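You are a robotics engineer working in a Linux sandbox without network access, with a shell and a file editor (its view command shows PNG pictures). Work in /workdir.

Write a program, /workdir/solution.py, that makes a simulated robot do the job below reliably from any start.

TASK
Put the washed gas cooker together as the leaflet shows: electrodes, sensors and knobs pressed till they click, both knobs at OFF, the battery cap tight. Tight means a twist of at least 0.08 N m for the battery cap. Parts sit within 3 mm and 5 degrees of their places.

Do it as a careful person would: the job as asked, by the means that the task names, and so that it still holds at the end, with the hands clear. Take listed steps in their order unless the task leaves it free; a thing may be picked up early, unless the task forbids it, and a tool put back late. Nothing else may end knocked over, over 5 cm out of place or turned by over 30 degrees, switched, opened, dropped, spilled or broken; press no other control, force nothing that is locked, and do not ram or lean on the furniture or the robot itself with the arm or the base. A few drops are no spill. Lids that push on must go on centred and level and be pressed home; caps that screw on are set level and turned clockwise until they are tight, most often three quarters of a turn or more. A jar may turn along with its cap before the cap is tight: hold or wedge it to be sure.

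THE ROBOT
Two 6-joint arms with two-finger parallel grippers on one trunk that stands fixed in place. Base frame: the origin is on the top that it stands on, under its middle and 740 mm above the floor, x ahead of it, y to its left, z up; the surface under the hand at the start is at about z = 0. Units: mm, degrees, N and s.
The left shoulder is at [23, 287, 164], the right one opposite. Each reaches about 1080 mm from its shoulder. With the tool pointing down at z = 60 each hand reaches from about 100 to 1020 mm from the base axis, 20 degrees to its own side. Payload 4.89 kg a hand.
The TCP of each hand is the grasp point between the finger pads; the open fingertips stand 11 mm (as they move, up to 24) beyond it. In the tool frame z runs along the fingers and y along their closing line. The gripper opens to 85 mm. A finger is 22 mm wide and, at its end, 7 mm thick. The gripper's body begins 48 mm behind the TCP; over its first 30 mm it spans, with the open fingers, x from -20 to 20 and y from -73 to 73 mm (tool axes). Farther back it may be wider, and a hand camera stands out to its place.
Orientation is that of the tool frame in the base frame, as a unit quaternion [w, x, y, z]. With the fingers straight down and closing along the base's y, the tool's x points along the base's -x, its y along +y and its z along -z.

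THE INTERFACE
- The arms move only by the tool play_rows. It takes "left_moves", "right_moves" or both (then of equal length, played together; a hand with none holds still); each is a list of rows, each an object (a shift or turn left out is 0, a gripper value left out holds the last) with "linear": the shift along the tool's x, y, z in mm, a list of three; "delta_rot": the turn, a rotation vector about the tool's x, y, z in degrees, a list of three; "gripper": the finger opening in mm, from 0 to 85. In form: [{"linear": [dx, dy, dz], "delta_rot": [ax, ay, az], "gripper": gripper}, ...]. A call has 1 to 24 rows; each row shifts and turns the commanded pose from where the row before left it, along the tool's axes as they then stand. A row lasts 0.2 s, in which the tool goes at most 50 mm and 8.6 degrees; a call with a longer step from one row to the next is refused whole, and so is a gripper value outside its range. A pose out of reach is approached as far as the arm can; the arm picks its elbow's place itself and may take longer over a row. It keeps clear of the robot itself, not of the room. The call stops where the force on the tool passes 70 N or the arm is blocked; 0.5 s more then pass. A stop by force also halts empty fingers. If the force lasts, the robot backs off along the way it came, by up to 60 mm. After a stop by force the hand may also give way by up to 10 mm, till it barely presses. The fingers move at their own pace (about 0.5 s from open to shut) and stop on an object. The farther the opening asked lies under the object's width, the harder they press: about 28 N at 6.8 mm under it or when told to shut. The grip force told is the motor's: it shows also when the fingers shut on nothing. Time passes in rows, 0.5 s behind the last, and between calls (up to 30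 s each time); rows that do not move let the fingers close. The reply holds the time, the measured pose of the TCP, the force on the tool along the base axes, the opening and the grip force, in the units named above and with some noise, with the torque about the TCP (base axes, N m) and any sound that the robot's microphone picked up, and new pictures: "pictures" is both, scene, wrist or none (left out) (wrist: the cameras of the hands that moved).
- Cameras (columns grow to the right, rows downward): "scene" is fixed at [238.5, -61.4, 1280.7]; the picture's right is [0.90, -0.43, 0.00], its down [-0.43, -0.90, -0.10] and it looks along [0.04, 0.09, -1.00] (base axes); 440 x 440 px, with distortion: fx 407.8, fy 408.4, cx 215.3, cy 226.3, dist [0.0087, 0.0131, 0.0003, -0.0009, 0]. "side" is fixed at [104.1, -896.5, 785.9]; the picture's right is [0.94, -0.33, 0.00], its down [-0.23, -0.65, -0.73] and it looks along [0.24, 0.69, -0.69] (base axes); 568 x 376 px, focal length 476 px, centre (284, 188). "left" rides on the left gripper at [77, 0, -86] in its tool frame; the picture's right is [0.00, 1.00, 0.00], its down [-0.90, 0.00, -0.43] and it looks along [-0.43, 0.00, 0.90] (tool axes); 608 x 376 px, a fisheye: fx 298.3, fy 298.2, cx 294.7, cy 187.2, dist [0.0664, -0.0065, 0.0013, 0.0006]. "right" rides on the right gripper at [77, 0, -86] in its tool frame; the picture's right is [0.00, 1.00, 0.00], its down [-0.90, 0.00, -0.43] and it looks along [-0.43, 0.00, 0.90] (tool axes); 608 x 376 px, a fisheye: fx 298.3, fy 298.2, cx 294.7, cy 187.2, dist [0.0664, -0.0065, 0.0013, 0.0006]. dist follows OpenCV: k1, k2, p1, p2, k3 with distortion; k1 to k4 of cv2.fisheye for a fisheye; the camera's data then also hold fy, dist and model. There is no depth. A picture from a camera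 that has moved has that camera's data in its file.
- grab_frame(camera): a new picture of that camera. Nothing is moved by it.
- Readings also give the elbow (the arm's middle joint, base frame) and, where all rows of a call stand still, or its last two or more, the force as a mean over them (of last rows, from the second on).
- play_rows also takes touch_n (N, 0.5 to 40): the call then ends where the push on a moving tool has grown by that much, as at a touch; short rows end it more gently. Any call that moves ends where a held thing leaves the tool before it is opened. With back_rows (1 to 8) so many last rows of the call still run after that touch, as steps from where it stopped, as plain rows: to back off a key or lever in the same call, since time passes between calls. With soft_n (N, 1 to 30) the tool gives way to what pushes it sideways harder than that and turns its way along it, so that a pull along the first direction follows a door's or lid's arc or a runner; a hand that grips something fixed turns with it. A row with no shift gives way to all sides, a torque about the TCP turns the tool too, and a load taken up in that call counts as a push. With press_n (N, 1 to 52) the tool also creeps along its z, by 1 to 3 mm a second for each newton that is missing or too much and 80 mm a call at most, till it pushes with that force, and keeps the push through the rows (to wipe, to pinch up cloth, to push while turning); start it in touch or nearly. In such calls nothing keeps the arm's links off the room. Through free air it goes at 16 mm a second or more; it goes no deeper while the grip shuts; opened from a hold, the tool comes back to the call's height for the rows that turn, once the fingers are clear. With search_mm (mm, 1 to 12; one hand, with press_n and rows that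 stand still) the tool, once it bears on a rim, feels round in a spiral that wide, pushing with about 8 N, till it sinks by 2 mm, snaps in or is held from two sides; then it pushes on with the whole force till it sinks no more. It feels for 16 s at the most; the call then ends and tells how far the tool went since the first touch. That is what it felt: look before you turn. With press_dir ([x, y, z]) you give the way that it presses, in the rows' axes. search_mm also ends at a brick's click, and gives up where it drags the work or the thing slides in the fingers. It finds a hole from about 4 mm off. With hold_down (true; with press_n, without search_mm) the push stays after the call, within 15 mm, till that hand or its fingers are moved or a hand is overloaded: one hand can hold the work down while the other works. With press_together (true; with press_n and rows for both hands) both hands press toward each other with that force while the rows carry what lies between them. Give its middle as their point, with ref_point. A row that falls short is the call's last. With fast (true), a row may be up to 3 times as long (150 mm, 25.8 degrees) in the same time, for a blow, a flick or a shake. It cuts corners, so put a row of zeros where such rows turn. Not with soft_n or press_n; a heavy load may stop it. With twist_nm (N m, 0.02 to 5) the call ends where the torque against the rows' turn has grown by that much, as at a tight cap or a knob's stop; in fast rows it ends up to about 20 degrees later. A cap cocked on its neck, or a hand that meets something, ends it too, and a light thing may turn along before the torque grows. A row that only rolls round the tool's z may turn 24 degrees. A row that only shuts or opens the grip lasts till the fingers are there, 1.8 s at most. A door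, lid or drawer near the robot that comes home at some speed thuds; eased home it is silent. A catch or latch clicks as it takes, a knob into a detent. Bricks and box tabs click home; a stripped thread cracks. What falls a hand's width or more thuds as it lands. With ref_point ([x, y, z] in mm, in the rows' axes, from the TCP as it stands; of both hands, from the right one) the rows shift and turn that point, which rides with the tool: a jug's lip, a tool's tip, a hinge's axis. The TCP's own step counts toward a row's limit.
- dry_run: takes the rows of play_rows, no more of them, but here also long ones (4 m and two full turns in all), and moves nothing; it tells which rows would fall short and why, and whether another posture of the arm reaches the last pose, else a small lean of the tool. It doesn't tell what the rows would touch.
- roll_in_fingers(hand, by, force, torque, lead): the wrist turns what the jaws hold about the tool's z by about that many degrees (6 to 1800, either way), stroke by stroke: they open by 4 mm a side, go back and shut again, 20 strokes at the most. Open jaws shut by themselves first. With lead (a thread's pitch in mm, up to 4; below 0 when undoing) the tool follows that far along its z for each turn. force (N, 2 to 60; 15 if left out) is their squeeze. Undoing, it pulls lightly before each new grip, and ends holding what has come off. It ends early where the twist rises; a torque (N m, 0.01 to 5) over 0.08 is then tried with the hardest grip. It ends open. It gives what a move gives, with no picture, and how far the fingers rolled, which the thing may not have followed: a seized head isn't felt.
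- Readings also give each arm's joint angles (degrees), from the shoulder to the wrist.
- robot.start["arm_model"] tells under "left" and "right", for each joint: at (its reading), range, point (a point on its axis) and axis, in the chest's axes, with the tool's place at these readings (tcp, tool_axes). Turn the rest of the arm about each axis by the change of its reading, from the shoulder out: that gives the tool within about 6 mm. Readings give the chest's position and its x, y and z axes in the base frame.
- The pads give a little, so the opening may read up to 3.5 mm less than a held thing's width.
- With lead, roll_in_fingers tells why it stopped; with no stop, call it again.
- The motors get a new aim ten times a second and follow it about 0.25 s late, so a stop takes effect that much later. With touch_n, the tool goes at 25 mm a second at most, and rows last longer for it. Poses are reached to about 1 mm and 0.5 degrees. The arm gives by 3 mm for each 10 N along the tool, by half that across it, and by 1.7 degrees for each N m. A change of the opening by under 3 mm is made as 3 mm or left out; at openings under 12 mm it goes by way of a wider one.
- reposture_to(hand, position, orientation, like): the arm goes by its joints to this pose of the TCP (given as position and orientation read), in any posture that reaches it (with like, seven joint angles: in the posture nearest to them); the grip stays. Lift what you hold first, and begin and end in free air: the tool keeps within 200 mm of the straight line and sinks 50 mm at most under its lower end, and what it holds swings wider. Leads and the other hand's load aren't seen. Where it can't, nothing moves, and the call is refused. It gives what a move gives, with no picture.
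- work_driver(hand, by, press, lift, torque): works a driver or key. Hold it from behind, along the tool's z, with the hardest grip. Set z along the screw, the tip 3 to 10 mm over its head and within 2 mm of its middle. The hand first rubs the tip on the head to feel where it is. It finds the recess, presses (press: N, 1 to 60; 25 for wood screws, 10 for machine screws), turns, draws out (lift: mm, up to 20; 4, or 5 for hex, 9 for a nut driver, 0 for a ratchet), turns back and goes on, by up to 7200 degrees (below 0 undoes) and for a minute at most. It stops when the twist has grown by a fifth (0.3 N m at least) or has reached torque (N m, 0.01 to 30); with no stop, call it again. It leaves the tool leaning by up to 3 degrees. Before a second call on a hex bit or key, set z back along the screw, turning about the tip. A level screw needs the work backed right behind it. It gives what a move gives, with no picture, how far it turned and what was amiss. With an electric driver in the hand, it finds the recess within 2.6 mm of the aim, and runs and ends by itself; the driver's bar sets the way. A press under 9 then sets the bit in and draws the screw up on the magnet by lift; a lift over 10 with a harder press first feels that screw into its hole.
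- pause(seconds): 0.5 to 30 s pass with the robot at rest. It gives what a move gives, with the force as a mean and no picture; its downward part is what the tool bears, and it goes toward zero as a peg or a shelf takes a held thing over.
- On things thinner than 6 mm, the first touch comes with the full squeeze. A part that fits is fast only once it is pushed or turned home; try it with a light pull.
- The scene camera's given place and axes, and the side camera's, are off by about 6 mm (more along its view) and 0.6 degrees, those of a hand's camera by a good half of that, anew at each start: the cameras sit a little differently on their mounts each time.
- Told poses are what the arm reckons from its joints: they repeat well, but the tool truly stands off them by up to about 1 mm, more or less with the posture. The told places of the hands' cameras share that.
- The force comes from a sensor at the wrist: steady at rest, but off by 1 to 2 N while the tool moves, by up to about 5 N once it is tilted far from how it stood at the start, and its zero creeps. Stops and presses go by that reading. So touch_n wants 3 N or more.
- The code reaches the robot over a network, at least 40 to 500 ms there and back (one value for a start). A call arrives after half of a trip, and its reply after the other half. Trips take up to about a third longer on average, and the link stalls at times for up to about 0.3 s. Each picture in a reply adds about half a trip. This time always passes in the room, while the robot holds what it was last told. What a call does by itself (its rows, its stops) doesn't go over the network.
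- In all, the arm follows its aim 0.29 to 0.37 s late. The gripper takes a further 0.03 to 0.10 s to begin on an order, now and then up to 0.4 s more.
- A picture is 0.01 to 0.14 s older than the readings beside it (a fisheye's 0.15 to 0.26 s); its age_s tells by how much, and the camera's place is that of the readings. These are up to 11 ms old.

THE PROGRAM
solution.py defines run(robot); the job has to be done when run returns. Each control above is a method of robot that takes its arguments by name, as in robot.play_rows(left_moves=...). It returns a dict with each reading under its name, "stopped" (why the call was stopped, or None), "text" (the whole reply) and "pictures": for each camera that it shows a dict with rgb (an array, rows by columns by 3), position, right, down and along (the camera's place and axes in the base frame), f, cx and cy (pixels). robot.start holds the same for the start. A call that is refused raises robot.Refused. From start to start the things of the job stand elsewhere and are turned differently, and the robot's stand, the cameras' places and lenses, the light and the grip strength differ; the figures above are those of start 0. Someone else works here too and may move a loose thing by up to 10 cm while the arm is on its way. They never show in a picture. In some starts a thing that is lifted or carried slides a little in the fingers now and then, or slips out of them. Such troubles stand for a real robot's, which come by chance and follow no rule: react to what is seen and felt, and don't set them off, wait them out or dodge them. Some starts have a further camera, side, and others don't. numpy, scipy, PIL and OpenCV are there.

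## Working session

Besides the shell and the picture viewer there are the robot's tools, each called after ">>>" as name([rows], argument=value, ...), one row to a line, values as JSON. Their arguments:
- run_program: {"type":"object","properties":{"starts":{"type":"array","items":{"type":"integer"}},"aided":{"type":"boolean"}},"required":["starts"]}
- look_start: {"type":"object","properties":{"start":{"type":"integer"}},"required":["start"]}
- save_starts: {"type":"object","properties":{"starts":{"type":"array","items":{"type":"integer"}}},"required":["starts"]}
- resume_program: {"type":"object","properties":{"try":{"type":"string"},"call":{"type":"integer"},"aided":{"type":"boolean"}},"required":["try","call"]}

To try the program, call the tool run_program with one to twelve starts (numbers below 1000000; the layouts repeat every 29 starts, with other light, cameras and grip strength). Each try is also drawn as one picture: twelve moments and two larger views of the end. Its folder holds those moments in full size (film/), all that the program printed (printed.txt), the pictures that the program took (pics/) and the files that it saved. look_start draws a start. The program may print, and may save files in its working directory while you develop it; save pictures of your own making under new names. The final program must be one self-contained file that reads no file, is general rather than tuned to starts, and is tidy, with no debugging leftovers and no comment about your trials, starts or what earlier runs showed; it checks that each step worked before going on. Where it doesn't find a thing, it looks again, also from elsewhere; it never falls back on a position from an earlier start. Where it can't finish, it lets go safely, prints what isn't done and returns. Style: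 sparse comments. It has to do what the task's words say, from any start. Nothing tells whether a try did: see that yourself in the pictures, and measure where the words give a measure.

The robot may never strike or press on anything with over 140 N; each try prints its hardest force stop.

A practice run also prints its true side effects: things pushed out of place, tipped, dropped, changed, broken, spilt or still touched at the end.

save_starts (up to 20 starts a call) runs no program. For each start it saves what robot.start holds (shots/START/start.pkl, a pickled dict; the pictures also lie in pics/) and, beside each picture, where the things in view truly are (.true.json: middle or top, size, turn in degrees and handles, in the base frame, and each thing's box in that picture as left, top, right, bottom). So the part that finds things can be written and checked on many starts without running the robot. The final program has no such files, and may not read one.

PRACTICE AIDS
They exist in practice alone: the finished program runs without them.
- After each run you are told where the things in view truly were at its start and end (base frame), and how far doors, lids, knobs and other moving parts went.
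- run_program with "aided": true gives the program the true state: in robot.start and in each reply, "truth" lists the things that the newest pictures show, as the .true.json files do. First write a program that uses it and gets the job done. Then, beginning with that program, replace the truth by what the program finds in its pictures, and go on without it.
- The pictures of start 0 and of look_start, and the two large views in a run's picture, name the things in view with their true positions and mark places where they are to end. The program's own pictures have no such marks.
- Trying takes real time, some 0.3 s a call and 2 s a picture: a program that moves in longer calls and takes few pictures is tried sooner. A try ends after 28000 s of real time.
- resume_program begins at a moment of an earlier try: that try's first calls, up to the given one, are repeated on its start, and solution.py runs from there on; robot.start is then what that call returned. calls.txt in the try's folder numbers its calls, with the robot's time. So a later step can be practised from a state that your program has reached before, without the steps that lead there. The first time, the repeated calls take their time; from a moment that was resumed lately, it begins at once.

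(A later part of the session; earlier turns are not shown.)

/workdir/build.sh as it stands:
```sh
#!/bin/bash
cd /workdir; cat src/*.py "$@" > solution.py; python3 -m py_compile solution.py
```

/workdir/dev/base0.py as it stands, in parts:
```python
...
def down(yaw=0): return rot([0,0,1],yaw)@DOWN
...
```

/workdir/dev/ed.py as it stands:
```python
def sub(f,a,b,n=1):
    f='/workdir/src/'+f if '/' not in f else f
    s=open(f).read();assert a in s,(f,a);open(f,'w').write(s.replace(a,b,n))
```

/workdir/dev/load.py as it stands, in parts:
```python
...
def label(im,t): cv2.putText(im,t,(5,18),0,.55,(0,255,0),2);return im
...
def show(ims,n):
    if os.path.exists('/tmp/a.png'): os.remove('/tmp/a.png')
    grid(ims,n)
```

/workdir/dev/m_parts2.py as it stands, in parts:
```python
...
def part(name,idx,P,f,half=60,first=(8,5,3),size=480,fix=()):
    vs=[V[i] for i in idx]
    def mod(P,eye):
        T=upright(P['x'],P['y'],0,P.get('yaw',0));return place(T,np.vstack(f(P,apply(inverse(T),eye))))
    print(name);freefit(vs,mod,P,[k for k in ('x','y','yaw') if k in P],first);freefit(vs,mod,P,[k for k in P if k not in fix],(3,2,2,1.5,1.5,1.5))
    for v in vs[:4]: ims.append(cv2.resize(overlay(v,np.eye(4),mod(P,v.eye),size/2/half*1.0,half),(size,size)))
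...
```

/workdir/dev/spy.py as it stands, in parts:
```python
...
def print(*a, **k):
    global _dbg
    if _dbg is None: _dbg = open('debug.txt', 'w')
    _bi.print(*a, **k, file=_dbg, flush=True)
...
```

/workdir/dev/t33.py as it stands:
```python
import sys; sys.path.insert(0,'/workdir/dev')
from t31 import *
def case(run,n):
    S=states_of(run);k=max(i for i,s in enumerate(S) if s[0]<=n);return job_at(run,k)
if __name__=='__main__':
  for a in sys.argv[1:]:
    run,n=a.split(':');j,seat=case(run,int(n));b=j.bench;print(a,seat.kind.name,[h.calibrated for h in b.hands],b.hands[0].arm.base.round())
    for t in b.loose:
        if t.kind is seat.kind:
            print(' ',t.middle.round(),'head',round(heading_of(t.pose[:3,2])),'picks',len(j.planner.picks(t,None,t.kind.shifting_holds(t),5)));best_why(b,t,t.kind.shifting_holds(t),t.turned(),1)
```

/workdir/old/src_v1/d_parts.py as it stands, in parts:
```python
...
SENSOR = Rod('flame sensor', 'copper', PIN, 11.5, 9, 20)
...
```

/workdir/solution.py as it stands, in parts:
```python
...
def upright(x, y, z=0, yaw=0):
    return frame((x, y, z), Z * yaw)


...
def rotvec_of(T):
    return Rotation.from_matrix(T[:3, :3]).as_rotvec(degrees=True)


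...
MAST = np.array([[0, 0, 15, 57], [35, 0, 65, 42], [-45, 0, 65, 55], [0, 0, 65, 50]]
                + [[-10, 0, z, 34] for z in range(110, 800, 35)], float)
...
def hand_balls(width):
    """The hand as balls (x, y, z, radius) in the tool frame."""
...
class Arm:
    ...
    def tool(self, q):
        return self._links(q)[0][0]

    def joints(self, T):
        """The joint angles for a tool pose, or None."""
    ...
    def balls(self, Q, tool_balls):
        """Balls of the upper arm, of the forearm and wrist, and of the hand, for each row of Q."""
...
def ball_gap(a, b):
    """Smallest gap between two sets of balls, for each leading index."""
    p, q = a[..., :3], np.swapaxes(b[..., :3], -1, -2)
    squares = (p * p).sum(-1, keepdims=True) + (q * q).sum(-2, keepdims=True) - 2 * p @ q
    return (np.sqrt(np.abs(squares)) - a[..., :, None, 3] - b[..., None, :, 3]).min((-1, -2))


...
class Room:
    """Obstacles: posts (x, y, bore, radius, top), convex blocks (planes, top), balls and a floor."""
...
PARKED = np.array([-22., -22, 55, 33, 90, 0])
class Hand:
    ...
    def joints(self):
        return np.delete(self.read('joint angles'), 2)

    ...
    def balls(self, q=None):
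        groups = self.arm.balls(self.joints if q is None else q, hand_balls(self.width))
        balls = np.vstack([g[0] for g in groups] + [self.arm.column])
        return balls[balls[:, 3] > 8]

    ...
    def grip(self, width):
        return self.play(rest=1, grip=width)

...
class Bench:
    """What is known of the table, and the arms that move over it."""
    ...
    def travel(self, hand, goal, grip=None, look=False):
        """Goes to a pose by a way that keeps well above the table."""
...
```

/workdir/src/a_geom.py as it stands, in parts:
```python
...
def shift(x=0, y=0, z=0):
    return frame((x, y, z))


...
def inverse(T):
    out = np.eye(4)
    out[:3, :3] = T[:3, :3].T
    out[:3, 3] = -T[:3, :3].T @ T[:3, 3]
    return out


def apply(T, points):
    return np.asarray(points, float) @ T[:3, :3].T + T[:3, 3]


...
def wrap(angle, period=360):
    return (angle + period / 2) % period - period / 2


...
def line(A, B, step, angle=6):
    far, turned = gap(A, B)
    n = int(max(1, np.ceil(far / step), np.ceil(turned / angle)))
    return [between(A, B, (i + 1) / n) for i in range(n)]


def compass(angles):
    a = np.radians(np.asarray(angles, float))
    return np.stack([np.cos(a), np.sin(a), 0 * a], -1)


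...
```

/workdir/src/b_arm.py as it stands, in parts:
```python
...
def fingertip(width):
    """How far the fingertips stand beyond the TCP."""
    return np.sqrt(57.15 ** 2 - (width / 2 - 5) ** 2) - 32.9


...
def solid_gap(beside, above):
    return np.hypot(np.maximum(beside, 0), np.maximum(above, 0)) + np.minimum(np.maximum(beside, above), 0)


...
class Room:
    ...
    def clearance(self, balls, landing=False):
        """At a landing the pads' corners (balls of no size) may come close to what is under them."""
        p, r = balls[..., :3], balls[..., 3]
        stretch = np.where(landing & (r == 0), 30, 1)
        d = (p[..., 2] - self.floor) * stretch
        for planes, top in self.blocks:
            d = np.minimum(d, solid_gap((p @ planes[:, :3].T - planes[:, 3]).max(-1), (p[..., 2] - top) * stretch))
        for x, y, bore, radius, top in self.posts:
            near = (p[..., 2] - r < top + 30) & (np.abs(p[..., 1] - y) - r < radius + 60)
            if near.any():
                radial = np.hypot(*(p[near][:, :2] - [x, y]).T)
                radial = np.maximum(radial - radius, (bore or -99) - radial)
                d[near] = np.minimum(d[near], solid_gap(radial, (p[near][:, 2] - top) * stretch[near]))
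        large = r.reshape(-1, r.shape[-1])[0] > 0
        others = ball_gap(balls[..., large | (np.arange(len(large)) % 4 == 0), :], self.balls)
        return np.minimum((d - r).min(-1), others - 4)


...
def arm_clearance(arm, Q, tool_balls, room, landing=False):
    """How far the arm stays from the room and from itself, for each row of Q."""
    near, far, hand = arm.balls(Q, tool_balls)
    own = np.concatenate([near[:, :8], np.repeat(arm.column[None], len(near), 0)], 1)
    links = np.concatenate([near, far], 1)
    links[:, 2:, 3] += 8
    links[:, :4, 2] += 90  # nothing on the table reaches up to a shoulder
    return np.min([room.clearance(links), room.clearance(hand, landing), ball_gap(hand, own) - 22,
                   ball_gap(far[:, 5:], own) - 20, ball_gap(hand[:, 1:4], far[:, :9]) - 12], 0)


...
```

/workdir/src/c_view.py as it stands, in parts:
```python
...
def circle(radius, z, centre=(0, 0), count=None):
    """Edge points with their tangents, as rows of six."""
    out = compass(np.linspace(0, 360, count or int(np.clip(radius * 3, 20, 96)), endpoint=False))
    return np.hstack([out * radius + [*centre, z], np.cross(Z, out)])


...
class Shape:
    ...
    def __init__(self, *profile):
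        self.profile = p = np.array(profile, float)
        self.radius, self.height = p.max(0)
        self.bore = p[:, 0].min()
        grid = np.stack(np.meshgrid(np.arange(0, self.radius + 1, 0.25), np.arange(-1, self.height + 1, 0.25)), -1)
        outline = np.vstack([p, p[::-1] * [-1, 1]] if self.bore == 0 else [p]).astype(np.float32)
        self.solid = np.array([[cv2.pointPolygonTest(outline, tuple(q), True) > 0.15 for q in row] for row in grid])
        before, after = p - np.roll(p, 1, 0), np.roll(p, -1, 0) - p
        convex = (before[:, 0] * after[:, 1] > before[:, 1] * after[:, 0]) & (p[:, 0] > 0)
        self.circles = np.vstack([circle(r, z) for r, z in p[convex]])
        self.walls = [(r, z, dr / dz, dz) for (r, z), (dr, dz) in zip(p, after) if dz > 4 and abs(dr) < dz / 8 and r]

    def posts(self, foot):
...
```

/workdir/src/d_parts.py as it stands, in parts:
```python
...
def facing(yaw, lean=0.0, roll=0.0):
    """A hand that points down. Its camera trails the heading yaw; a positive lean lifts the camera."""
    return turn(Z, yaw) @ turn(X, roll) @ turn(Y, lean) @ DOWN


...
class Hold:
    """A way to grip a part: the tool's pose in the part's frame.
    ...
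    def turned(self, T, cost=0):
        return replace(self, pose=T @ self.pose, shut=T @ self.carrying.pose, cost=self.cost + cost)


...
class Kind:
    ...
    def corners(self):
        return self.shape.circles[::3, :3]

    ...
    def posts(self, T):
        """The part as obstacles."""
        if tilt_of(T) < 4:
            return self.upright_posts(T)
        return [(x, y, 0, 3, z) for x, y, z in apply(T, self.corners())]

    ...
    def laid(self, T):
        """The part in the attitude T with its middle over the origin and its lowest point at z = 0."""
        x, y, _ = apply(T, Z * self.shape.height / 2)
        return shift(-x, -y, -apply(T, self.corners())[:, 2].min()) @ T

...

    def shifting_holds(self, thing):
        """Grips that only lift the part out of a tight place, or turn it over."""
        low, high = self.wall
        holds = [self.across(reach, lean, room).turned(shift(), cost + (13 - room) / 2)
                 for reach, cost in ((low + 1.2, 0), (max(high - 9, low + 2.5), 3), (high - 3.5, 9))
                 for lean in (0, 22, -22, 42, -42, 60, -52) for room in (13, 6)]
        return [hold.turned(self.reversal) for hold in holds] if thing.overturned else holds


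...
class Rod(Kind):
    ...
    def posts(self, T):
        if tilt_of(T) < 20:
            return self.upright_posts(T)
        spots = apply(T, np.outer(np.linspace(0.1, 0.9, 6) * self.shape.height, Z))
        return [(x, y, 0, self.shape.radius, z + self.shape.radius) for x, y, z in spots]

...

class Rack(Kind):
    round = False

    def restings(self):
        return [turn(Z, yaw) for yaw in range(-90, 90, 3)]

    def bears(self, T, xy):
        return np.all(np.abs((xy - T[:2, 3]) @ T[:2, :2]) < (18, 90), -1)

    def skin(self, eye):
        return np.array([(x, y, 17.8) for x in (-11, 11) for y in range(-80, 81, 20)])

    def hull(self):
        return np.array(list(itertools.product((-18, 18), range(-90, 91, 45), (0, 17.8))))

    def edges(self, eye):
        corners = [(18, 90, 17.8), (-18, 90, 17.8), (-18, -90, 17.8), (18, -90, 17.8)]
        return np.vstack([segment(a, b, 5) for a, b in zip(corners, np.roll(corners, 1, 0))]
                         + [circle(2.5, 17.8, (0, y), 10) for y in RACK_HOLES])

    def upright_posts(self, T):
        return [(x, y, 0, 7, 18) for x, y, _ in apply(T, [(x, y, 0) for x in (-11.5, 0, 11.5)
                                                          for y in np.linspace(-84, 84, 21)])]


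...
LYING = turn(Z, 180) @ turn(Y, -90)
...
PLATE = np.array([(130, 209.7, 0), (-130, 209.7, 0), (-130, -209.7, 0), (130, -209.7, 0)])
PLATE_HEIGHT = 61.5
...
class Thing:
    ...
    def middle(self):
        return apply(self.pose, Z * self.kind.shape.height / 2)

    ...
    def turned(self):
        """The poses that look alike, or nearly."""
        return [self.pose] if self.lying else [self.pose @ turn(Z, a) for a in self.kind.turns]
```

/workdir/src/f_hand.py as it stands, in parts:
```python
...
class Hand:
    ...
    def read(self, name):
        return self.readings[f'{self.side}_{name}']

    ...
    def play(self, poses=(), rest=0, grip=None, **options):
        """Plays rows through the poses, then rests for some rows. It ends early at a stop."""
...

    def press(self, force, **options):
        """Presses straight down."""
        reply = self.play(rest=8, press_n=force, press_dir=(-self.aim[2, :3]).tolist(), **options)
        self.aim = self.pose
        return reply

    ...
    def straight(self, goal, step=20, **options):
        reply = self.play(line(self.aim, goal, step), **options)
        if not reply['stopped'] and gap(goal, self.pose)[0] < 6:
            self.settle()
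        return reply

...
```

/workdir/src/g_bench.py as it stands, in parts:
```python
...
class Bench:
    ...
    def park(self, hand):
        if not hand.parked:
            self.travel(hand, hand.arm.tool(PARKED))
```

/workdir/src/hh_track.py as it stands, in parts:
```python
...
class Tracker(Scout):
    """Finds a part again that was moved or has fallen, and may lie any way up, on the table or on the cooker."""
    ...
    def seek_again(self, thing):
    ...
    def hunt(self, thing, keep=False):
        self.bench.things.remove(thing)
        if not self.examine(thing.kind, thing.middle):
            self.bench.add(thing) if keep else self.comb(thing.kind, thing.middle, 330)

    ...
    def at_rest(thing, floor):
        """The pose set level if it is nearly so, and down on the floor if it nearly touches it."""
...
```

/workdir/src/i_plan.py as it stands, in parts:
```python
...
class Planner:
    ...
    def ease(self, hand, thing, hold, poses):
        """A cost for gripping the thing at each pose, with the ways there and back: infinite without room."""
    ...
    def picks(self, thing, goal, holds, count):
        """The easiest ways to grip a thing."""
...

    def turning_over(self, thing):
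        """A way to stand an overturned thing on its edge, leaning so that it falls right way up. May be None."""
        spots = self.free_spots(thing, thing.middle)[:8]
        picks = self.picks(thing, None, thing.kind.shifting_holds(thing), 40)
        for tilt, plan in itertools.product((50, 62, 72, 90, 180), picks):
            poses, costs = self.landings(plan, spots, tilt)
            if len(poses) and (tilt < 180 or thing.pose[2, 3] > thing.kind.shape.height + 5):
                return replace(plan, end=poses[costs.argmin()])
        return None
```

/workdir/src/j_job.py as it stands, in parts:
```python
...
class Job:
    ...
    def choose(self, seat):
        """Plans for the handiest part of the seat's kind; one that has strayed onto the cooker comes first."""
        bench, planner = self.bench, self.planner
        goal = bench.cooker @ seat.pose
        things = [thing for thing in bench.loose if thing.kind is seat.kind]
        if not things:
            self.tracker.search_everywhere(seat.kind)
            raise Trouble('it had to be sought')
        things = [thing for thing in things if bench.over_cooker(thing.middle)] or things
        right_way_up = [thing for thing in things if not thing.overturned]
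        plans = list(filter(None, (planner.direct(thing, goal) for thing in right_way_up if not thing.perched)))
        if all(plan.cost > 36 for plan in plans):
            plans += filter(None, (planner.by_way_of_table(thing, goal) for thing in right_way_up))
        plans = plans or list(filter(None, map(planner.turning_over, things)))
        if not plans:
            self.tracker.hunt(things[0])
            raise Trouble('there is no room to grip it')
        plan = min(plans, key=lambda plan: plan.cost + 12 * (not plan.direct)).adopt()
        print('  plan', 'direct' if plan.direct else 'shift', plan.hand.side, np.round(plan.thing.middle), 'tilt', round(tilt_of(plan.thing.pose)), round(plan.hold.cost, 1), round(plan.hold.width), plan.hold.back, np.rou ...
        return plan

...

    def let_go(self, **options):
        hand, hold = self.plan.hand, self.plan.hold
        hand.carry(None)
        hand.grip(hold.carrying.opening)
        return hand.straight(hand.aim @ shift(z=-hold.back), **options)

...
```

View /tmp/a.png

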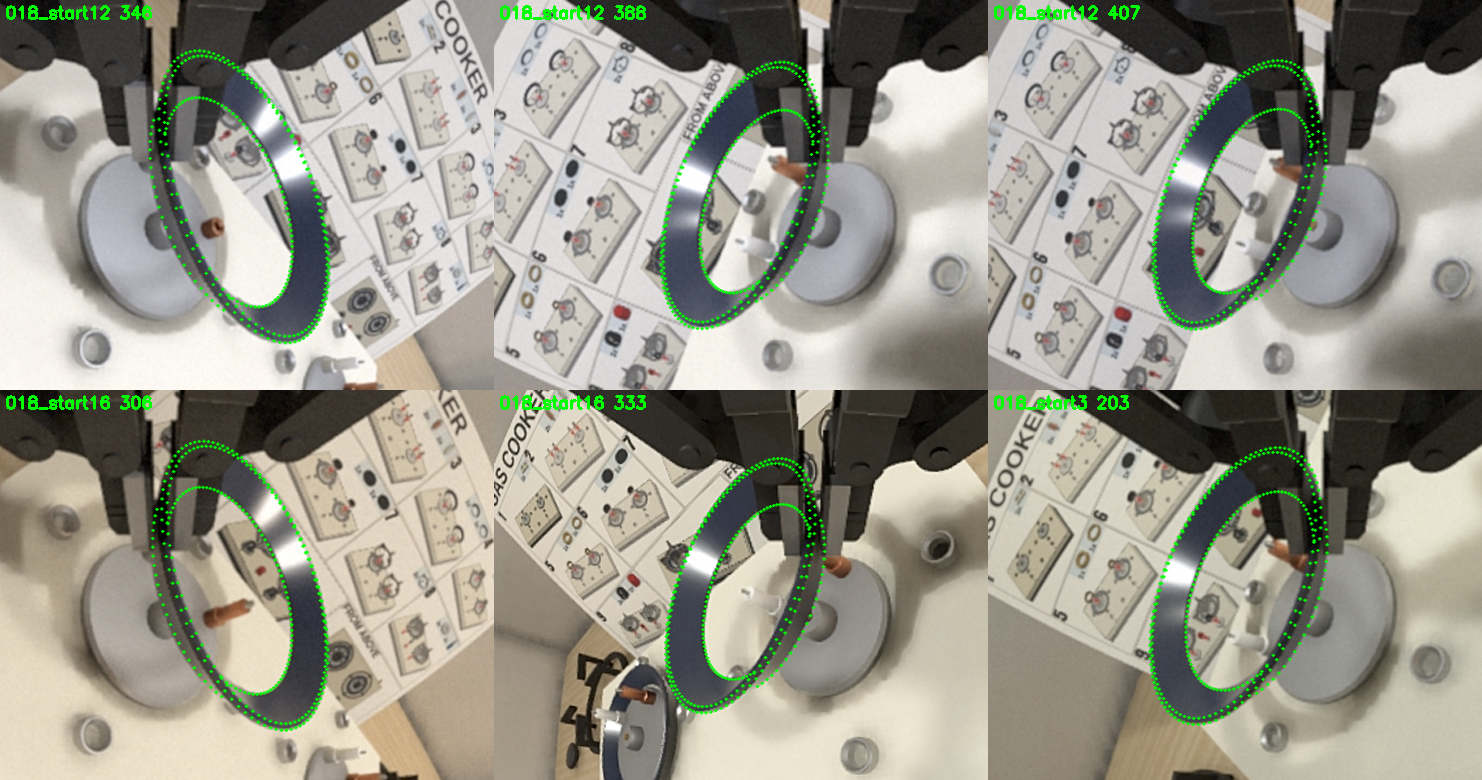

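```bash
cd /workdir; cat > dev/t35.py <<'E'
import sys,re,glob
for d in sorted(glob.glob('/workdir/runs/'+sys.argv[1]),key=lambda s:(int(s.split('start')[1]),s)):
    out=[];carries=0
    for l in open(d+'/debug.txt'):
        if l.startswith('=='): name=' '.join(l.split('#')[0].split()[2:-1]);first=True
        if l.startswith('  lifted'): carries+=1
        if 'left the tool' in l: out.append('DROP:'+name+('(lift)' if "'touch_n': 10" in l else '')+l.split('row')[2].split()[0])
        if l.startswith('  in hand') and 'slid' in l and 'spill' not in name and first:
            first=False
            v=re.findall(r'\[([^\]]*)\]',l);m=[float(a.split()[0]) for a in l.split(']')[1:3]]
            if m[1]>m[0]+.1 and float(v[1].split()[2])<-1.5: out.append(f'slid:{name}{v[1].split()[2]}')
    print(d.split('/')[-1],carries,'; '.join(out))
E
python3 dev/t35.py '01[678]_start*'; grep -h -i "slip\|slid\|drop" runs/018_start16/*.txt runs/018_start12/*.txt | grep -v "in hand\|slipped out" | head; ls runs/018_start16
```

```text
seated 7 retries 22 drops 2 9 skipped []
seated 6 retries 27 drops 2 10 skipped [0]
calls.txt
debug.txt
film
film.png
hunts.pkl
log.pkl
pics
printed.txt
solution.py
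states.pklTraceback (most recent call last):
  File "/workdir/dev/t35.py", line 4, in <module>
    for l in open(d+'/debug.txt'):
             ~~~~^^^^^^^^^^^^^^^^
FileNotFoundError: [Errno 2] No such file or directory: '/workdir/runs/016_start1/debug.txt'
```

```bash
cd /workdir; python3 dev/t35.py '01[78]_start*'; for r in runs/01[56]_start*; do echo $r $(grep -c "left the tool" $r/printed.txt); done | tr '\n' ';'
```

```text
017_start1 24 slid:flame sensor-4.7; slid:spark electrode-5.2
017_start2 4 slid:flame sensor-4.5; DROP:flame sensor4
017_start3 9 slid:flame sensor-4.9; DROP:spark electrode3; slid:spark electrode-5.5; slid:spark electrode-7.2; DROP:large spill ring15
018_start3 40 DROP:large spill ring(lift)9; slid:gas knob-3.1
017_start4 6 slid:spark electrode-5.; DROP:large spill ring5
017_start5 17 slid:flame sensor-3.8; slid:flame sensor-3.7; slid:spark electrode-2.8
018_start5 31 
017_start6 18 DROP:small spill ring9; DROP:large burner cap19
018_start7 21 slid:spark electrode-2.; DROP:small burner cap8; DROP:pan support(lift)11
018_start8 30 DROP:small flame ring5
018_start9 21 slid:spark electrode-4.
018_start10 16 
018_start11 20 slid:large burner cap-4.1
018_start12 27 slid:flame sensor-2.1; slid:spark electrode-1.8; slid:spark electrode-7.2; DROP:large spill ring8; DROP:small spill ring9
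018_start13 18 slid:flame sensor-5.; slid:knob bezel-4.4
018_start14 16 slid:spark electrode-5.1
018_start15 4 
018_start16 22 DROP:large spill ring(lift)7; DROP:large spill ring7
runs/015_start1 0;runs/015_start10 0;runs/015_start11 0;runs/015_start12 0;runs/015_start13 0;runs/015_start2 0;runs/015_start3 0;runs/015_start4 0;runs/015_start5 0;runs/015_start6 0;runs/015_start7 0;runs/015_start9 0;runs/016_start1 0;runs/016_start2 0;runs/016_start3 0;runs/016_start4 0;runs/016_start5 0;runs/016_start6 0;
```

```bash
cd /workdir; cp -r src old/src_v3; cat dev/ed.py; cat > /tmp/e.py <<'E'
import sys; sys.path.insert(0,'/workdir/dev')
from ed import sub
sub('src/b_arm.py','''        for x, y, bore, radius, top in self.posts:
            near = (p[..., 2] - r < top + 30) & (np.abs(p[..., 1] - y) - r < radius + 60)
            if near.any():
                radial = np.hypot(*(p[near][:, :2] - [x, y]).T)
                radial = np.maximum(radial - radius, (bore or -99) - radial)
                d[near] = np.minimum(d[near], solid_gap(radial, (p[near][:, 2] - top) * stretch[near]))
''','''        low, high = (f(p + sign * r[..., None], tuple(range(r.ndim))) for f, sign in ((np.min, -1), (np.max, 1)))
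        beside = np.maximum(low[:2] - self.posts[:, :2], self.posts[:, :2] - high[:2]).max(1) - self.posts[:, 3]
        for x, y, bore, radius, top in self.posts[(beside < 40) & (low[2] < self.posts[:, 4] + 30)]:
            near = (p[..., 2] - r < top + 30) & (np.abs(p[..., 1] - y) - r < radius + 40)
            if near.any():
                radial = np.hypot(*(p[near][:, :2] - [x, y]).T)
                radial = np.maximum(radial - radius, (bore or -99) - radial)
                d[near] = np.minimum(d[near], solid_gap(radial, (p[near][:, 2] - top) * stretch[near]))
''')
s=open('src/d_parts.py').read()
a=s.index('    def shifting_holds(self, thing):\n        """A lying part may be lifted across');b=s.index('class Rack(Kind)')
s=s[:a]+'''    def lying_hold(self, yaw, lean, aside):
        """A grip whose closing line is turned by yaw from across the part. The part lies aside of the pads' middle."""
        r, length, askew = self.shape.radius, self.shape.height, abs(wrap(yaw, 180))
        (cos, sin, _), (upright, slanted, _) = compass([askew, lean])
        width = 2 * r if askew <= 45 else length * sin
        opening = max(2 * r, min(length, 22 / max(cos, 0.1)) * sin + 2 * r * cos * (askew < 70)) + 9
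        depth = (r - 0.5 - 11 * abs(slanted) + aside * slanted) / upright
        pose, shut = (shift(z=length * (0.56 if askew < 45 else 0.5)) @ inverse(LYING) @ facing(a, lean)
                      @ shift(x=aside, z=depth - fingertip(width))
                      for a in (yaw, yaw - wrap(yaw, 180) * (askew <= 45)))
        cost = np.interp(askew, (0, 30, 45, 60, 75, 90), (0, 3, 12, 14, 6, 5)) + abs(lean) / 5
        return Hold(pose, width, opening, cost + abs(aside - 7 * np.sign(lean)) / 2, shut)

    def shifting_holds(self, thing):
        """A lying part may be lifted across its width, by its ends, or askew."""
        if not thing.lying:
            return super().shifting_holds(thing)
        askew = [(0, 0), (0, 5), (15, 7), (30, 7), (42, 7), (55, 7)]
        across = askew + [(0, 12), (15, 0), (30, 12)]
        by_ends = [(0, 0), (0, 4.5), (0, 8), (10, 5), (10, -2), (25, 7), (42, 8), (55, 8)]
        styles = {0: across, 15: askew, 30: askew, 45: askew[:4], 60: askew[:2], 75: askew[:2], 90: by_ends}
        holds = [self.lying_hold(yaw, *style) for yaw in range(0, 360, 15) for lean, aside in styles[abs(wrap(yaw, 180))]
                 for style in {(lean, aside), (-lean, -aside)}]
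        return holds + [hold.turned(shift(x=self.shape.radius - 2), 10) for hold in holds if thing.perched]


'''+s[b:]
open('src/d_parts.py','w').write(s)
E
python3 /tmp/e.py; cat > /tmp/t.py <<'E'
import sys; sys.path.insert(0,'/workdir/dev')
from load import *
for yaw,lean,aside in [(0,0,0),(0,30,7),(0,-30,-7),(90,42,8),(90,-10,2),(90,10,-2),(0,55,7),(0,15,0)]:
    h=SENSOR.lying_hold(yaw,lean,aside);T=SENSOR.laid(LYING)@h.pose;t=fingertip(h.width)
    print(yaw,lean,aside,apply(T,[(11,0,t),(-11,0,t)]).round(1).tolist(),apply(inverse(h.pose),Z*16.5).round(1),round(t,1),h.cost)
print(len(SENSOR.shifting_holds(Thing(SENSOR,SENSOR.laid(LYING)))))
E
python3 /tmp/t.py;  time python3 dev/t33.py 018_start7:60 018_start9:44 018_start9:430 018_start12:100 018_start13:86 018_start15:48 2>&1 | cut -c1-220
```

```text
def sub(f,a,b,n=1):
    f='/workdir/src/'+f if '/' not in f else f
    s=open(f).read();assert a in s,(f,a);open(f,'w').write(s.replace(a,b,n))
0 0 0 [[-9.0, -0.0, 0.5], [13.0, -0.0, 0.5]] [ 2.   0.  20.3] 24.2 0.0
0 30 7 [[-14.7, -0.0, 11.5], [4.3, -0.0, 0.5]] [-5.3  0.  23. ] 24.2 6.0
0 -30 -7 [[-0.4, -0.0, 0.5], [18.7, -0.0, 11.5]] [ 8.7  0.  21.1] 24.2 6.0
90 42 8 [[-0.0, -15.8, 15.2], [-0.0, 0.5, 0.5]] [-8.   0.  20.5] 23.1 13.9
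90 -10 2 [[-0.0, -12.5, 0.5], [-0.0, 9.2, 4.3]] [-2.   0.  21.4] 23.1 11.5
90 10 -2 [[-0.0, -9.2, 4.3], [0.0, 12.5, 0.5]] [ 2.   0.  21.4] 23.1 11.5
0 55 7 [[-9.2, -0.0, 18.5], [3.4, -0.0, 0.5]] [-5.9  0.  24.8] 24.2 11.0
0 15 0 [[-8.9, -0.0, 6.2], [12.3, -0.0, 0.5]] [ 1.9  0.  23.7] 24.2 6.5
204
018_start7:60 flame sensor [True, True] [ 60. 420. 164.]
  [434. 217.   4.] head -3 picks 0
   left -9.0 cost 11.5 q=[  3.   8. 137. 145.  80. -90.] hand -9.0 ball [  0.  36. -26.  20.] at [470.5 225.6  50.8] links 69 own 231 128 94
   right -9.0 cost 11.5 q=[ 51.  48.  67. 107.  96. 145.] hand -9.0 ball [  0.  36. -26.  20.] at [470.5 225.6  50.8] links 69 own 421 254 69
  [ 86. -47.   4.] head -124 picks 5
   left 11.5 cost 13.9 q=[ 60.  29. 104.  94.  73.  20.] hand 12.4 ball [  0. -29.   9.   6.] at [ 71.1 -71.9  18.4] links 42 own 285 217 102
   right 11.5 cost 13.9 q=[ 35.   4. 150. 136.  51.  62.] hand 12.4 ball [  0. -29.   9.   6.] at [ 71.1 -71.9  18.4] links 88 own 128 58 136
018_start9:44 flame sensor [True, True] [ 60. 420. 164.]
  [165. 479.   4.] head -90 picks 0
   left 0.7 cost 14.0 q=[-73.   6. 145.  97. 101.  -8.] hand 0.7 ball [ -44.    0. -100.   26.] at [227.  582.2  44.7] links 32 own 2 90 59
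   right -21.6 cost 14.0 q=[ 63.  60.  74. 172.  47. 139.] hand -21.6 ball [  0. -37. -40.  22.] at [156.8 416.6  46.5] links -1 own 427 248 117
018_start9:430 battery [True, True] [ 60. 420. 164.]
  [122. 567.   6.] head -141 picks 0
   left -5.8 cost 9.9 q=[-85.  -1. 146. 108. 110. 156.] hand 11.4 ball [ 0. 22. 11.  6.] at [138.3 552.   17.4] links 88 own 38 81 53
   right -24.1 cost 16.5 q=[ 68.  74.  44. 152.  44. 134.] hand -24.1 ball [  0. -50. -62.  24.] at [119.2 490.6  56.2] links -22 own 461 272 120
018_start12:100 flame sensor [True, True] [ 60. 420. 164.]
  [287.  32.   4.] head 86 picks 5
   left 7.6 cost 11.5 q=[  47.   12.  135.  154.   97. -138.] hand 7.6 ball [  0. -36. -26.  20.] at [279.2  68.2  50.8] links 76 own 276 140 93
   right 7.6 cost 11.5 q=[ 53.  19. 124. 149.  98.  56.] hand 7.6 ball [  0.  36. -26.  20.] at [279.2  68.2  50.8] links 76 own 332 175 97
  [480. 291.   8.] head 5 picks 5
   left 1.1 cost 21.0 q=[  2.  21. 152. 209.  94.   6.] hand 4.5 ball [ 0. 17. 11.  6.] at [479.7 308.1  23.2] links 68 own 198 48 73
   right 1.1 cost 21.0 q=[  58.   52.   76.  151.  118. -133.] hand 4.5 ball [  0. -17.  11.   6.] at [479.7 308.1  23.2] links 29 own 450 246 73
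018_start13:86 spark electrode [True, True] [ 60. 420. 164.]
  [247. 262.   4.] head 98 picks 0
   left -4.2 cost 15.0 q=[ 14. -11. 150. 125.  96. 157.] hand 1.6 ball [ 11. -19.  12.   0.] at [263.2 272.8  12.7] links 70 own 92 61 69
   right -4.2 cost 15.0 q=[ 59.  38.  89. 129.  75. -84.] hand 1.6 ball [ 11. -19.  12.   0.] at [263.2 272.8  12.7] links 28 own 432 232 96
  [199. 240.   4.] head 43 picks 5
   left 11.3 cost 7.5 q=[ -3. -14. 153. 111.  78.  22.] hand 11.4 ball [  0.  27. -24.  20.] at [203.2 272.9  47.9] links 57 own 14 48 98
   right 2.6 cost 13.9 q=[ 52.  36. 108. 152.  49. -78.] hand 2.6 ball [ 82.   0. -98.  24.] at [290.5 141.6  43. ] links 36 own 399 212 118
018_start15:48 flame sensor [True, True] [ 60. 420. 164.]
  [ 221. -113.    4.] head -93 picks 5
   left 1.2 cost 9.0 q=[  60.   24.  113.  137.   90. -123.] hand 1.4 ball [ 11. -21.  11.   0.] at [224.6 -92.4  12.6] links 58 own 383 202 105
   right 1.2 cost 9.0 q=[ 41.  -1. 146. 146.  90.  43.] hand 1.2 ball [-11.  28.  11.   0.] at [225.  -85.4  12.6] links 98 own 151 78 101
real	0m31.533s
user	0m31.593s
sys	0m0.076s
```

```bash
cd /workdir; cat > dev/e6.py <<'E'


def run(robot):
    np.set_printoptions(suppress=True, linewidth=200)
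    b = Bench(robot)
    L, R = b.hands
    room = Room(np.zeros((1, 5)), [], MAST + [0, 0, -5000, 0], -100)
    b.cooker = upright(450, 0, 61)

    def dry(hand, poses):
        st = [hand.aim] + poses
        rows = [{'linear': D[:3, 3].round(4).tolist(), 'delta_rot': rotvec_of(D).round(4).tolist()}
                for D in (inverse(A) @ B for A, B in zip(st, st[1:]))]
        return robot.dry_run(**{hand.side + '_moves': rows})['text']

    def gaps(hand, T):
        q = hand.arm.joints(T)
        if q is None:
            return None
        near, far, hb = hand.arm.balls(q, hand_balls(hand.width))
        own = np.concatenate([near[:, :8], hand.arm.column[None]], 1)
        allb = np.concatenate([far, hb], 1)
        return q.round(), np.round([ball_gap(hb, own)[0], ball_gap(far[:, 5:], own)[0], ball_gap(hb[:, 1:4], far[:, :9])[0],
                                    ball_gap(allb, hand.other.balls()[None])[0], ball_gap(allb, MAST[None])[0]])
    for h in b.hands:
        h.grip(25)
    import re

    def probe(hand, lead, T, step):
        poses = [shift(*(step * i)) @ T for i in range(24 - len(lead))]
        text = dry(hand, lead + poses)
        m = re.findall(r'[Rr]ows? (\d+)', text)
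        print(text[:260].replace('\n', ' '))
        if m:
            k = int(m[0]) - 1 - len(lead)
            for i in (k - 1, k):
                if 0 <= i < len(poses):
                    print('   ', i, poses[i][:3, 3].round(), gaps(hand, poses[i]))
    base = L.arm.base * [1, 1, 0]
    for head, yaw, lean in ((0, 180, 45), (30, 210, 45), (0, 180, 25), (0, 180, 0), (60, 240, 55)):
        out = compass(head)
        T = shift(*(base + out * (190 if lean > 30 else 290) + 20 * Z)) @ facing(head, -lean)
        if T[:3, 2] @ out > 0:
            T = shift(*T[:3, 3]) @ facing(head, lean)
        print('own', head, lean, gaps(L, T))
        probe(L, [shift(*(out * 120 + 80 * Z)) @ T], T, -out * 6)
    b.travel(L, L.arm.tool(PARKED))
    for head, lean in ((0, 0), (-60, 0), (-60, 25)):
        out = compass(head)
        T = shift(*(base + out * 220 + 20 * Z)) @ facing(90, lean)
        print('other', head, lean, gaps(R, T))
        probe(R, [shift(250, 100, 150) @ facing(60), shift(z=40) @ T], T, -out * 7)
    T = shift(190, 0, 20) @ facing(0)
    print('mast')
    probe(R, [shift(z=60) @ T], T, -X * 6)
E
./build.sh dev/e6.py; grep -n "^def run" solution.py
```

```text
2144:def run(robot):
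2157:def run(robot):
```

>>> run_program(starts=[0])

```text
start 0: the program ran to its end; ended at 7 s after 12 calls; force stops 0; side effects: none; picture: runs/019_start0/film.png
truly, at the start (base frame, mm): gas cooker body middle [455.0, 11.0, 43.0], turned -91.0 degrees; large spill ring middle [190.0, 294.0, 8.0], turned 101.0 degrees; large burner head middle [272.0, -484.0, 10.0], turned 13.0 degrees; large flame ring middle [40.0, 190.0, 6.0], turned -7.0 degrees; large burner cap middle [525.0, -531.0, 7.0], turned -2.0 degrees; pan support middle [500.0, 354.0, 30.0], turned -168.0 degrees; knob bezel middle [140.0, -5.0, 4.0], turned -41.0 degrees; small spill ring middle [362.0, -334.0, 8.0], turned -120.0 degrees; small burner head middle [307.0, 471.0, 10.0], turned 83.0 degrees; small flame ring middle [193.0, -415.0, 6.0], turned -15.0 degrees; small burner cap middle [450.0, 529.0, 7.0], turned -156.0 degrees; pan support middle [580.0, -330.0, 30.0], turned 13.0 degrees; knob bezel middle [242.0, -214.0, 4.0], turned 176.0 degrees; ignition battery middle [244.0, 0.0, 29.0], turned -90.0 degrees; white spark electrode middle [257.0, 154.0, 5.0], turned 135.0 degrees; copper flame sensor middle [289.0, -122.0, 5.0], turned -90.0 degrees
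truly, at the end (base frame, mm): gas cooker body middle [455.0, 11.0, 43.0], turned -91.0 degrees; large spill ring middle [190.0, 294.0, 8.0], turned 101.0 degrees; large burner head middle [272.0, -484.0, 10.0], turned 13.0 degrees; large flame ring middle [40.0, 190.0, 6.0], turned -7.0 degrees; large burner cap middle [525.0, -531.0, 7.0], turned -2.0 degrees; pan support middle [500.0, 354.0, 30.0], turned -168.0 degrees; knob bezel middle [140.0, -5.0, 4.0], turned -41.0 degrees; small spill ring middle [362.0, -334.0, 8.0], turned -120.0 degrees; small burner head middle [307.0, 471.0, 10.0], turned 83.0 degrees; small flame ring middle [193.0, -415.0, 6.0], turned -15.0 degrees; small burner cap middle [450.0, 529.0, 7.0], turned -156.0 degrees; pan support middle [580.0, -330.0, 30.0], turned 13.0 degrees; knob bezel middle [242.0, -214.0, 4.0], turned 176.0 degrees; ignition battery middle [244.0, 0.0, 29.0], turned -90.0 degrees; white spark electrode middle [257.0, 154.0, 5.0], turned 135.0 degrees; copper flame sensor middle [289.0, -122.0, 5.0], turned -90.0 degrees
-28.]), array([103.,  52.,  77., 566., 326.]))
left hand would fall short: row 9, 10, 11, 12, 13, 14, 15, 16, 17, 18, 19, 20, 21, 22, 23, 24 (row 9: the arm would meet the robot's body; short by 7.0 mm and 0.0 degrees; no clear posture reaches the last pose from here; it does with the tool turned by [-21.0
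    6 [314. 420.  20.] None
    7 [308. 420.  20.] None
own 60 55 (array([-80.,  14., 135.,  96., 106., -12.]), array([ 88., 162.,  62., 730., 488.]))
left hand would fall short: row 17, 18, 19, 20, 21, 22, 23, 24 (row 17: the arm would meet the robot's body; short by 4.0 mm and 0.0 degrees; no clear posture reaches the last pose from here)
    14 [113. 512.  20.] (array([-86.,   5., 149., 101., 111., -16.]), array([  4.,  91.,  54., 659., 414.]))
    15 [110. 506.  20.] (array([-87.,   4., 149., 101., 112., -16.]), array([ -2.,  86.,  53., 653., 408.]))
other 0 0 (array([ 66.,  63.,  42., 104.,  90., -24.]), array([430., 294.,  78.,  42., 164.]))
right hand would fall short: row 9, 10, 11, 12, 13, 14, 15, 16, 17, 18, 19, 20, 21, 22, 23, 24 (row 9: the arm would meet the other arm; short by 9.0 mm and 0.0 degrees; no clear posture reaches the last pose from here)
    5 [245. 420.  20.] (array([ 69.,  61.,  45., 106.,  90., -21.]), array([429., 292.,  78.,  19., 146.]))
    6 [238. 420.  20.] (array([ 69.,  61.,  45., 106.,  90., -21.]), array([429., 291.,  79.,  13., 143.]))
other -60 0 (array([ 69.,  35.,  95., 130.,  90., -21.]), array([414., 247.,  78., -28., 102.]))
right hand would fall short: row 2, 3, 4, 5, 6, 7, 8, 9, 10, 11, 12, 13, 14, 15, 16, 17, 18, 19, 20, 21, 22, 23, 24 (row 2: the arm would meet the other arm; short by 52.0 mm and 9.0 degrees; no clear posture reaches the last pose from here)
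other -60 25 (array([ 72.,  46.,  71.,  93.,  98., -17.]), array([372., 271.,  71., -56., 115.]))
right hand would fall short: row 2, 3, 4, 5, 6, 7, 8, 9, 10, 11, 12, 13, 14, 15, 16, 17, 18, 19, 20, 21, 22, 23, 24 (row 2: the arm would meet the other arm; short by 75.0 mm and 17.0 degrees; no clear posture reaches the last pose from here)
mast
right hand would fall short: row 16, 17, 18, 19, 20, 21, 22, 23, 24 (row 16: the arm would meet the robot's body; short by 5.0 mm and 0.0 degrees; no clear posture reaches the last pose from here)
    13 [112.   0.  20.] (array([ 65.,  10., 135., 145.,  90.,  65.]), array([275., 161., 112., 164., -17.]))
    14 [106.   0.  20.] (array([ 65.,  10., 135., 145.,  90.,  65.]), array([274., 161., 112., 164., -23.]))
```

```bash
cd /workdir; head -16 runs/019_start0/printed.txt | cut -c1-330
```

```text
own 0 45 (array([-22.,   6., 140., 104., 105., -16.]), array([ 89., 134.,  62., 607., 385.]))
left hand would fall short: row 17, 18, 19, 20, 21, 22, 23, 24 (row 17: the arm would meet the robot's body; short by 4.0 mm and 0.0 degrees; no clear posture reaches the last pose from here)
    14 [166. 420.  20.] (array([-29.,  -6., 153., 106., 110., -21.]), array([  5.,  64.,  53., 582., 338.]))
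    15 [160. 420.  20.] (array([-30.,  -7., 154., 106., 110., -22.]), array([ -1.,  59.,  53., 579., 333.]))
own 30 45 (array([-52.,   6., 140., 104., 105., -16.]), array([ 89., 134.,  62., 656., 421.]))
left hand would fall short: row 18, 19, 20, 21, 22, 23, 24 (row 18: the arm would meet the robot's body; short by 7.0 mm and 0.0 degrees; no clear posture reaches the last pose from here)
    15 [147. 470.  20.] (array([-60.,  -7., 154., 106., 110., -22.]), array([ -1.,  59.,  53., 577., 331.]))
    16 [142. 467.  20.] (array([-60.,  -8., 155., 106., 111., -22.]), array([ -6.,  53.,  52., 570., 323.]))
own 0 25 (array([-20.,   5., 137., 118.,  98., -18.]), array([156., 149.,  69., 602., 385.]))
every row is in reach
own 0 0 (array([-28.,  -9., 154., 145.,  90., -28.]), array([103.,  52.,  77., 566., 326.]))
left hand would fall short: row 9, 10, 11, 12, 13, 14, 15, 16, 17, 18, 19, 20, 21, 22, 23, 24 (row 9: the arm would meet the robot's body; short by 7.0 mm and 0.0 degrees; no clear posture reaches the last pose from here; it does with the tool turned by [-21.0
    6 [314. 420.  20.] None
    7 [308. 420.  20.] None
own 60 55 (array([-80.,  14., 135.,  96., 106., -12.]), array([ 88., 162.,  62., 730., 488.]))
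left hand would fall short: row 17, 18, 19, 20, 21, 22, 23, 24 (row 17: the arm would meet the robot's body; short by 4.0 mm and 0.0 degrees; no clear posture reaches the last pose from here)
```

```bash
cd /workdir; cat > /tmp/e.py <<'E'
import sys; sys.path.insert(0,'/workdir/dev')
from ed import sub
sub('b_arm.py','''np.repeat(arm.column[None], len(near), 0)], 1)''','''np.repeat([arm.column - [0, 0, 0, 13]], len(near), 0)], 1)''')
E
python3 /tmp/e.py; cat > dev/t36.py <<'E'
import sys; sys.path.insert(0,'/workdir/dev')
from t33 import *
def topmap(b,c,half=90,s=2.2,extra=()):
    n=int(2*half*s);im=np.full((n,n,3),230,np.uint8)
    f=lambda p:(int(n/2-(p[1]-c[1])*s),int(n/2-(p[0]-c[0])*s))
    cv2.polylines(im,[np.array([f(p) for p in apply(b.cooker,PLATE)])],True,(0,0,0),2)
    for x,y,z,r in list(MAST[:4])+[h.arm.column[0] for h in b.hands]: cv2.circle(im,f((x,y)),int(r*s),(0,0,200),1)
    for t in b.things:
        for x,y,bore,r,top in t.kind.posts(t.pose):
            col=(0,120,0) if t in extra else (200,80,0)
            cv2.circle(im,f((x,y)),int(r*s),col,1)
            if bore: cv2.circle(im,f((x,y)),int(bore*s),col,1)
    return im
if __name__=='__main__':
  ims=[]
  for a in sys.argv[1:]:
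    run,n=a.split(':');j,seat=case(run,int(n));b=j.bench
    for t in b.loose:
        if t.kind is seat.kind:
            P=j.planner.picks(t,None,t.kind.shifting_holds(t),5);print(a,t.middle.round(),len(P),[round(p.cost) for p in P])
            if not P: ims.append(label(topmap(b,t.middle,extra=[t]),a))
  show(ims,3)
E
python3 dev/t36.py 018_start9:44 018_start9:430 018_start13:86 018_start13:157
```

```text
018_start9:44 [165. 479.   4.] 5 [24, 28, 36, 40, 46]
018_start9:430 [122. 567.   6.] 0 []
018_start13:86 [247. 262.   4.] 0 []
018_start13:86 [199. 240.   4.] 5 [16, 16, 17, 17, 18]
018_start13:157 [247. 265.   4.] 0 []
018_start13:157 [161. 232.   4.] 5 [58, 60, 62, 66, 67]
```

View /tmp/a.png

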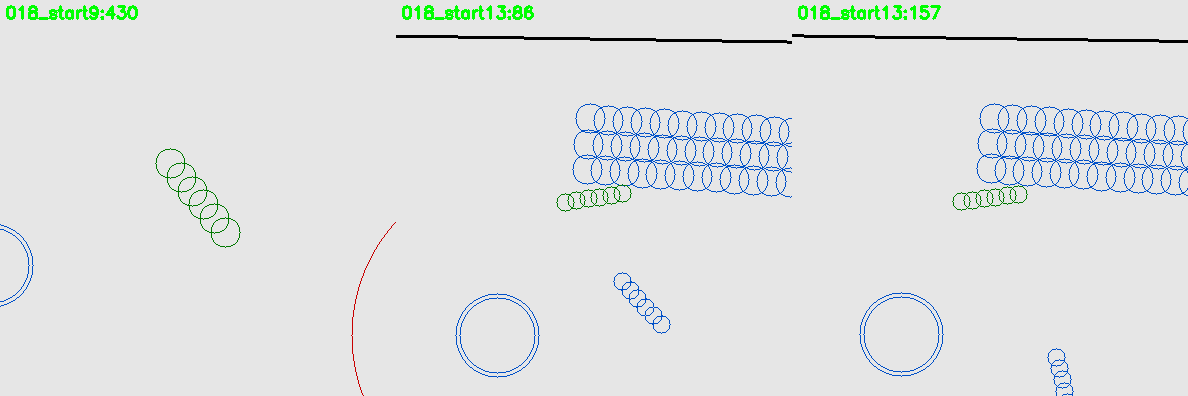

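```bash
cd /workdir; cat > /tmp/e.py <<'E'
import sys; sys.path.insert(0,'/workdir/dev')
from ed import sub
sub('c_view.py','''        self.circles = np.vstack([circle(r, z) for r, z in p[convex]])
''','''        self.circles = np.vstack([circle(r, z) for r, z in p[convex]])
        self.corners = np.vstack([circle(r, z, count=4 * int(r / 6 + 2))[:, :3] for r, z in p[convex]])
''')
sub('d_parts.py','return self.shape.circles[::3, :3]','return self.shape.corners')
sub('d_parts.py','''        return holds + [hold.turned(shift(x=self.shape.radius - 2), 10) for hold in holds if thing.perched]
''','''        return holds + [hold.turned(shift(x=self.shape.radius - 2), 10) for hold in holds if thing.perched]

    def touches(self, thing):
        """Ways to set the shut fingers on a lying part."""
        return [replace(hold, pose=shift(x=2 * self.shape.radius, z=along) @ hold.pose, width=0, opening=0, shut=None)
                for hold in self.shifting_holds(thing) for along in (0, -6, 6)]
''')
sub('i_plan.py','''    def turning_over(self, thing):''','''    def dragging(self, thing):
        """A way to draw a lying part along its length into the open, with the fingertips. May be None."""
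        room, plans = self.bench.room(self.bench.hands[0], thing, True, floor=-np.inf), []
        room.balls = np.vstack([MAST] + [hand.arm.column + [0, 0, 0, 40] for hand in self.bench.hands])
        for plan in self.picks(thing, None, thing.kind.touches(thing), 8) if thing.lying else ():
            for along in (-30, -18, 18, 30):
                way = [thing.pose @ shift(z=share * along) for share in (0.5, 1)]
                spine = apply(way[1], np.outer(np.linspace(0, thing.kind.shape.height, 5), Z))
                room_left = room.clearance(np.column_stack([spine, np.ones(5)])[:, None], landing=True)
                cost = plan.cost + self.ease(plan.hand, thing, plan.hold, way).max() - 4 * room_left.clip(None, 20).sum()
                plans += [replace(plan, end=way[1], cost=cost)] * int(cost < np.inf and room_left.min() > 0)
        return min(plans, key=lambda plan: plan.cost, default=None)

    def turning_over(self, thing):''')
sub('j_job.py','''        if not plans:
            self.tracker.hunt(things[0])
''','''        if not plans:
            self.plan = next(filter(None, map(planner.dragging, things)), None)
            if self.plan:
                self.drag()
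            self.tracker.seek_again(self.plan.thing if self.plan else things[0])
''')
sub('j_job.py','''    def let_go(self, **options):''','''    def drag(self):
        thing, hand, hold = self.plan.thing, self.plan.hand, self.plan.hold
        G = thing.pose @ hold.pose
        self.bench.park(hand.other)
        self.bench.travel(hand, G @ shift(z=-hold.back), 0)
        hand.straight(shift(z=12) @ G, 12)
        hand.play(line(hand.aim, shift(z=-4) @ G, 1.2), touch_n=3)
        print('  drag from', np.round((hand.pose - G)[:3, 3], 1), hand.force, np.round(self.plan.end[:3, 3] - thing.pose[:3, 3]), hold.cost)  #D
        hand.press(4, self.plan.end @ inverse(thing.pose) @ hand.aim)
        print('  dragged', np.round((hand.pose - G)[:3, 3], 1), hand.force)  #D
        thing.pose = self.plan.end
        hand.straight(hand.aim @ shift(z=-hold.back), 8)

    def let_go(self, **options):''')
sub('f_hand.py','''    def press(self, force, **options):
        """Presses straight down."""
        reply = self.play(rest=8, press_n=force, press_dir=(-self.aim[2, :3]).tolist(), **options)
''','''    def press(self, force, goal=None, **options):
        """Presses straight down, at rest or on the way to a goal."""
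        poses = [self.aim] * 8 if goal is None else [self.aim] * 3 + line(self.aim, goal, 2.5)
        reply = self.play(poses, press_n=force, press_dir=(-self.aim[2, :3]).tolist(), **options)
''')
E
python3 /tmp/e.py; cat > dev/t37.py <<'E'
import sys,time; sys.path.insert(0,'/workdir/dev')
from t36 import *
for a in sys.argv[1:]:
    run,n=a.split(':');j,seat=case(run,int(n));b=j.bench
    for t in b.loose:
        if t.kind is seat.kind and t.lying:
            t.pose=Tracker.at_rest(t,0 if t.middle[2]<50 else PLATE_HEIGHT);t0=time.time()
            P=j.planner.picks(t,None,t.kind.shifting_holds(t),5);t1=time.time();print(a,t.middle.round(1),len(P),[round(p.cost) for p in P],round(t1-t0,1))
            if not P:
                p=j.planner.dragging(t);print('  drag',p and ((p.end-t.pose)[:3,3].round(),p.hand.side,p.hold.cost,round(p.cost)),round(time.time()-t1,1))
E
python3 dev/t37.py 018_start7:60 018_start9:430 018_start13:86 018_start12:100
```

```text
018_start7:60 [434.  217.1   4.4] 0 [] 3.0
  drag None 8.3
018_start7:60 [ 85.9 -46.9   4.4] 5 [19, 20, 20, 21, 21] 1.2
018_start9:430 [122.4 566.6   7. ] 5 [15, 16, 16, 16, 17] 0.2
018_start13:86 [246.9 261.8   4.4] 0 [] 2.9
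  drag (array([-4., 30.,  0.]), 'left', np.float64(8.5), -320) 6.9
018_start13:86 [199.2 240.    4.4] 5 [16, 16, 17, 17, 18] 0.9
018_start12:100 [286.9  31.6   4.4] 5 [22, 22, 23, 23, 26] 3.2
018_start12:100 [480.  291.2   8. ] 5 [64, 65, 66, 76, 77] 6.2
```

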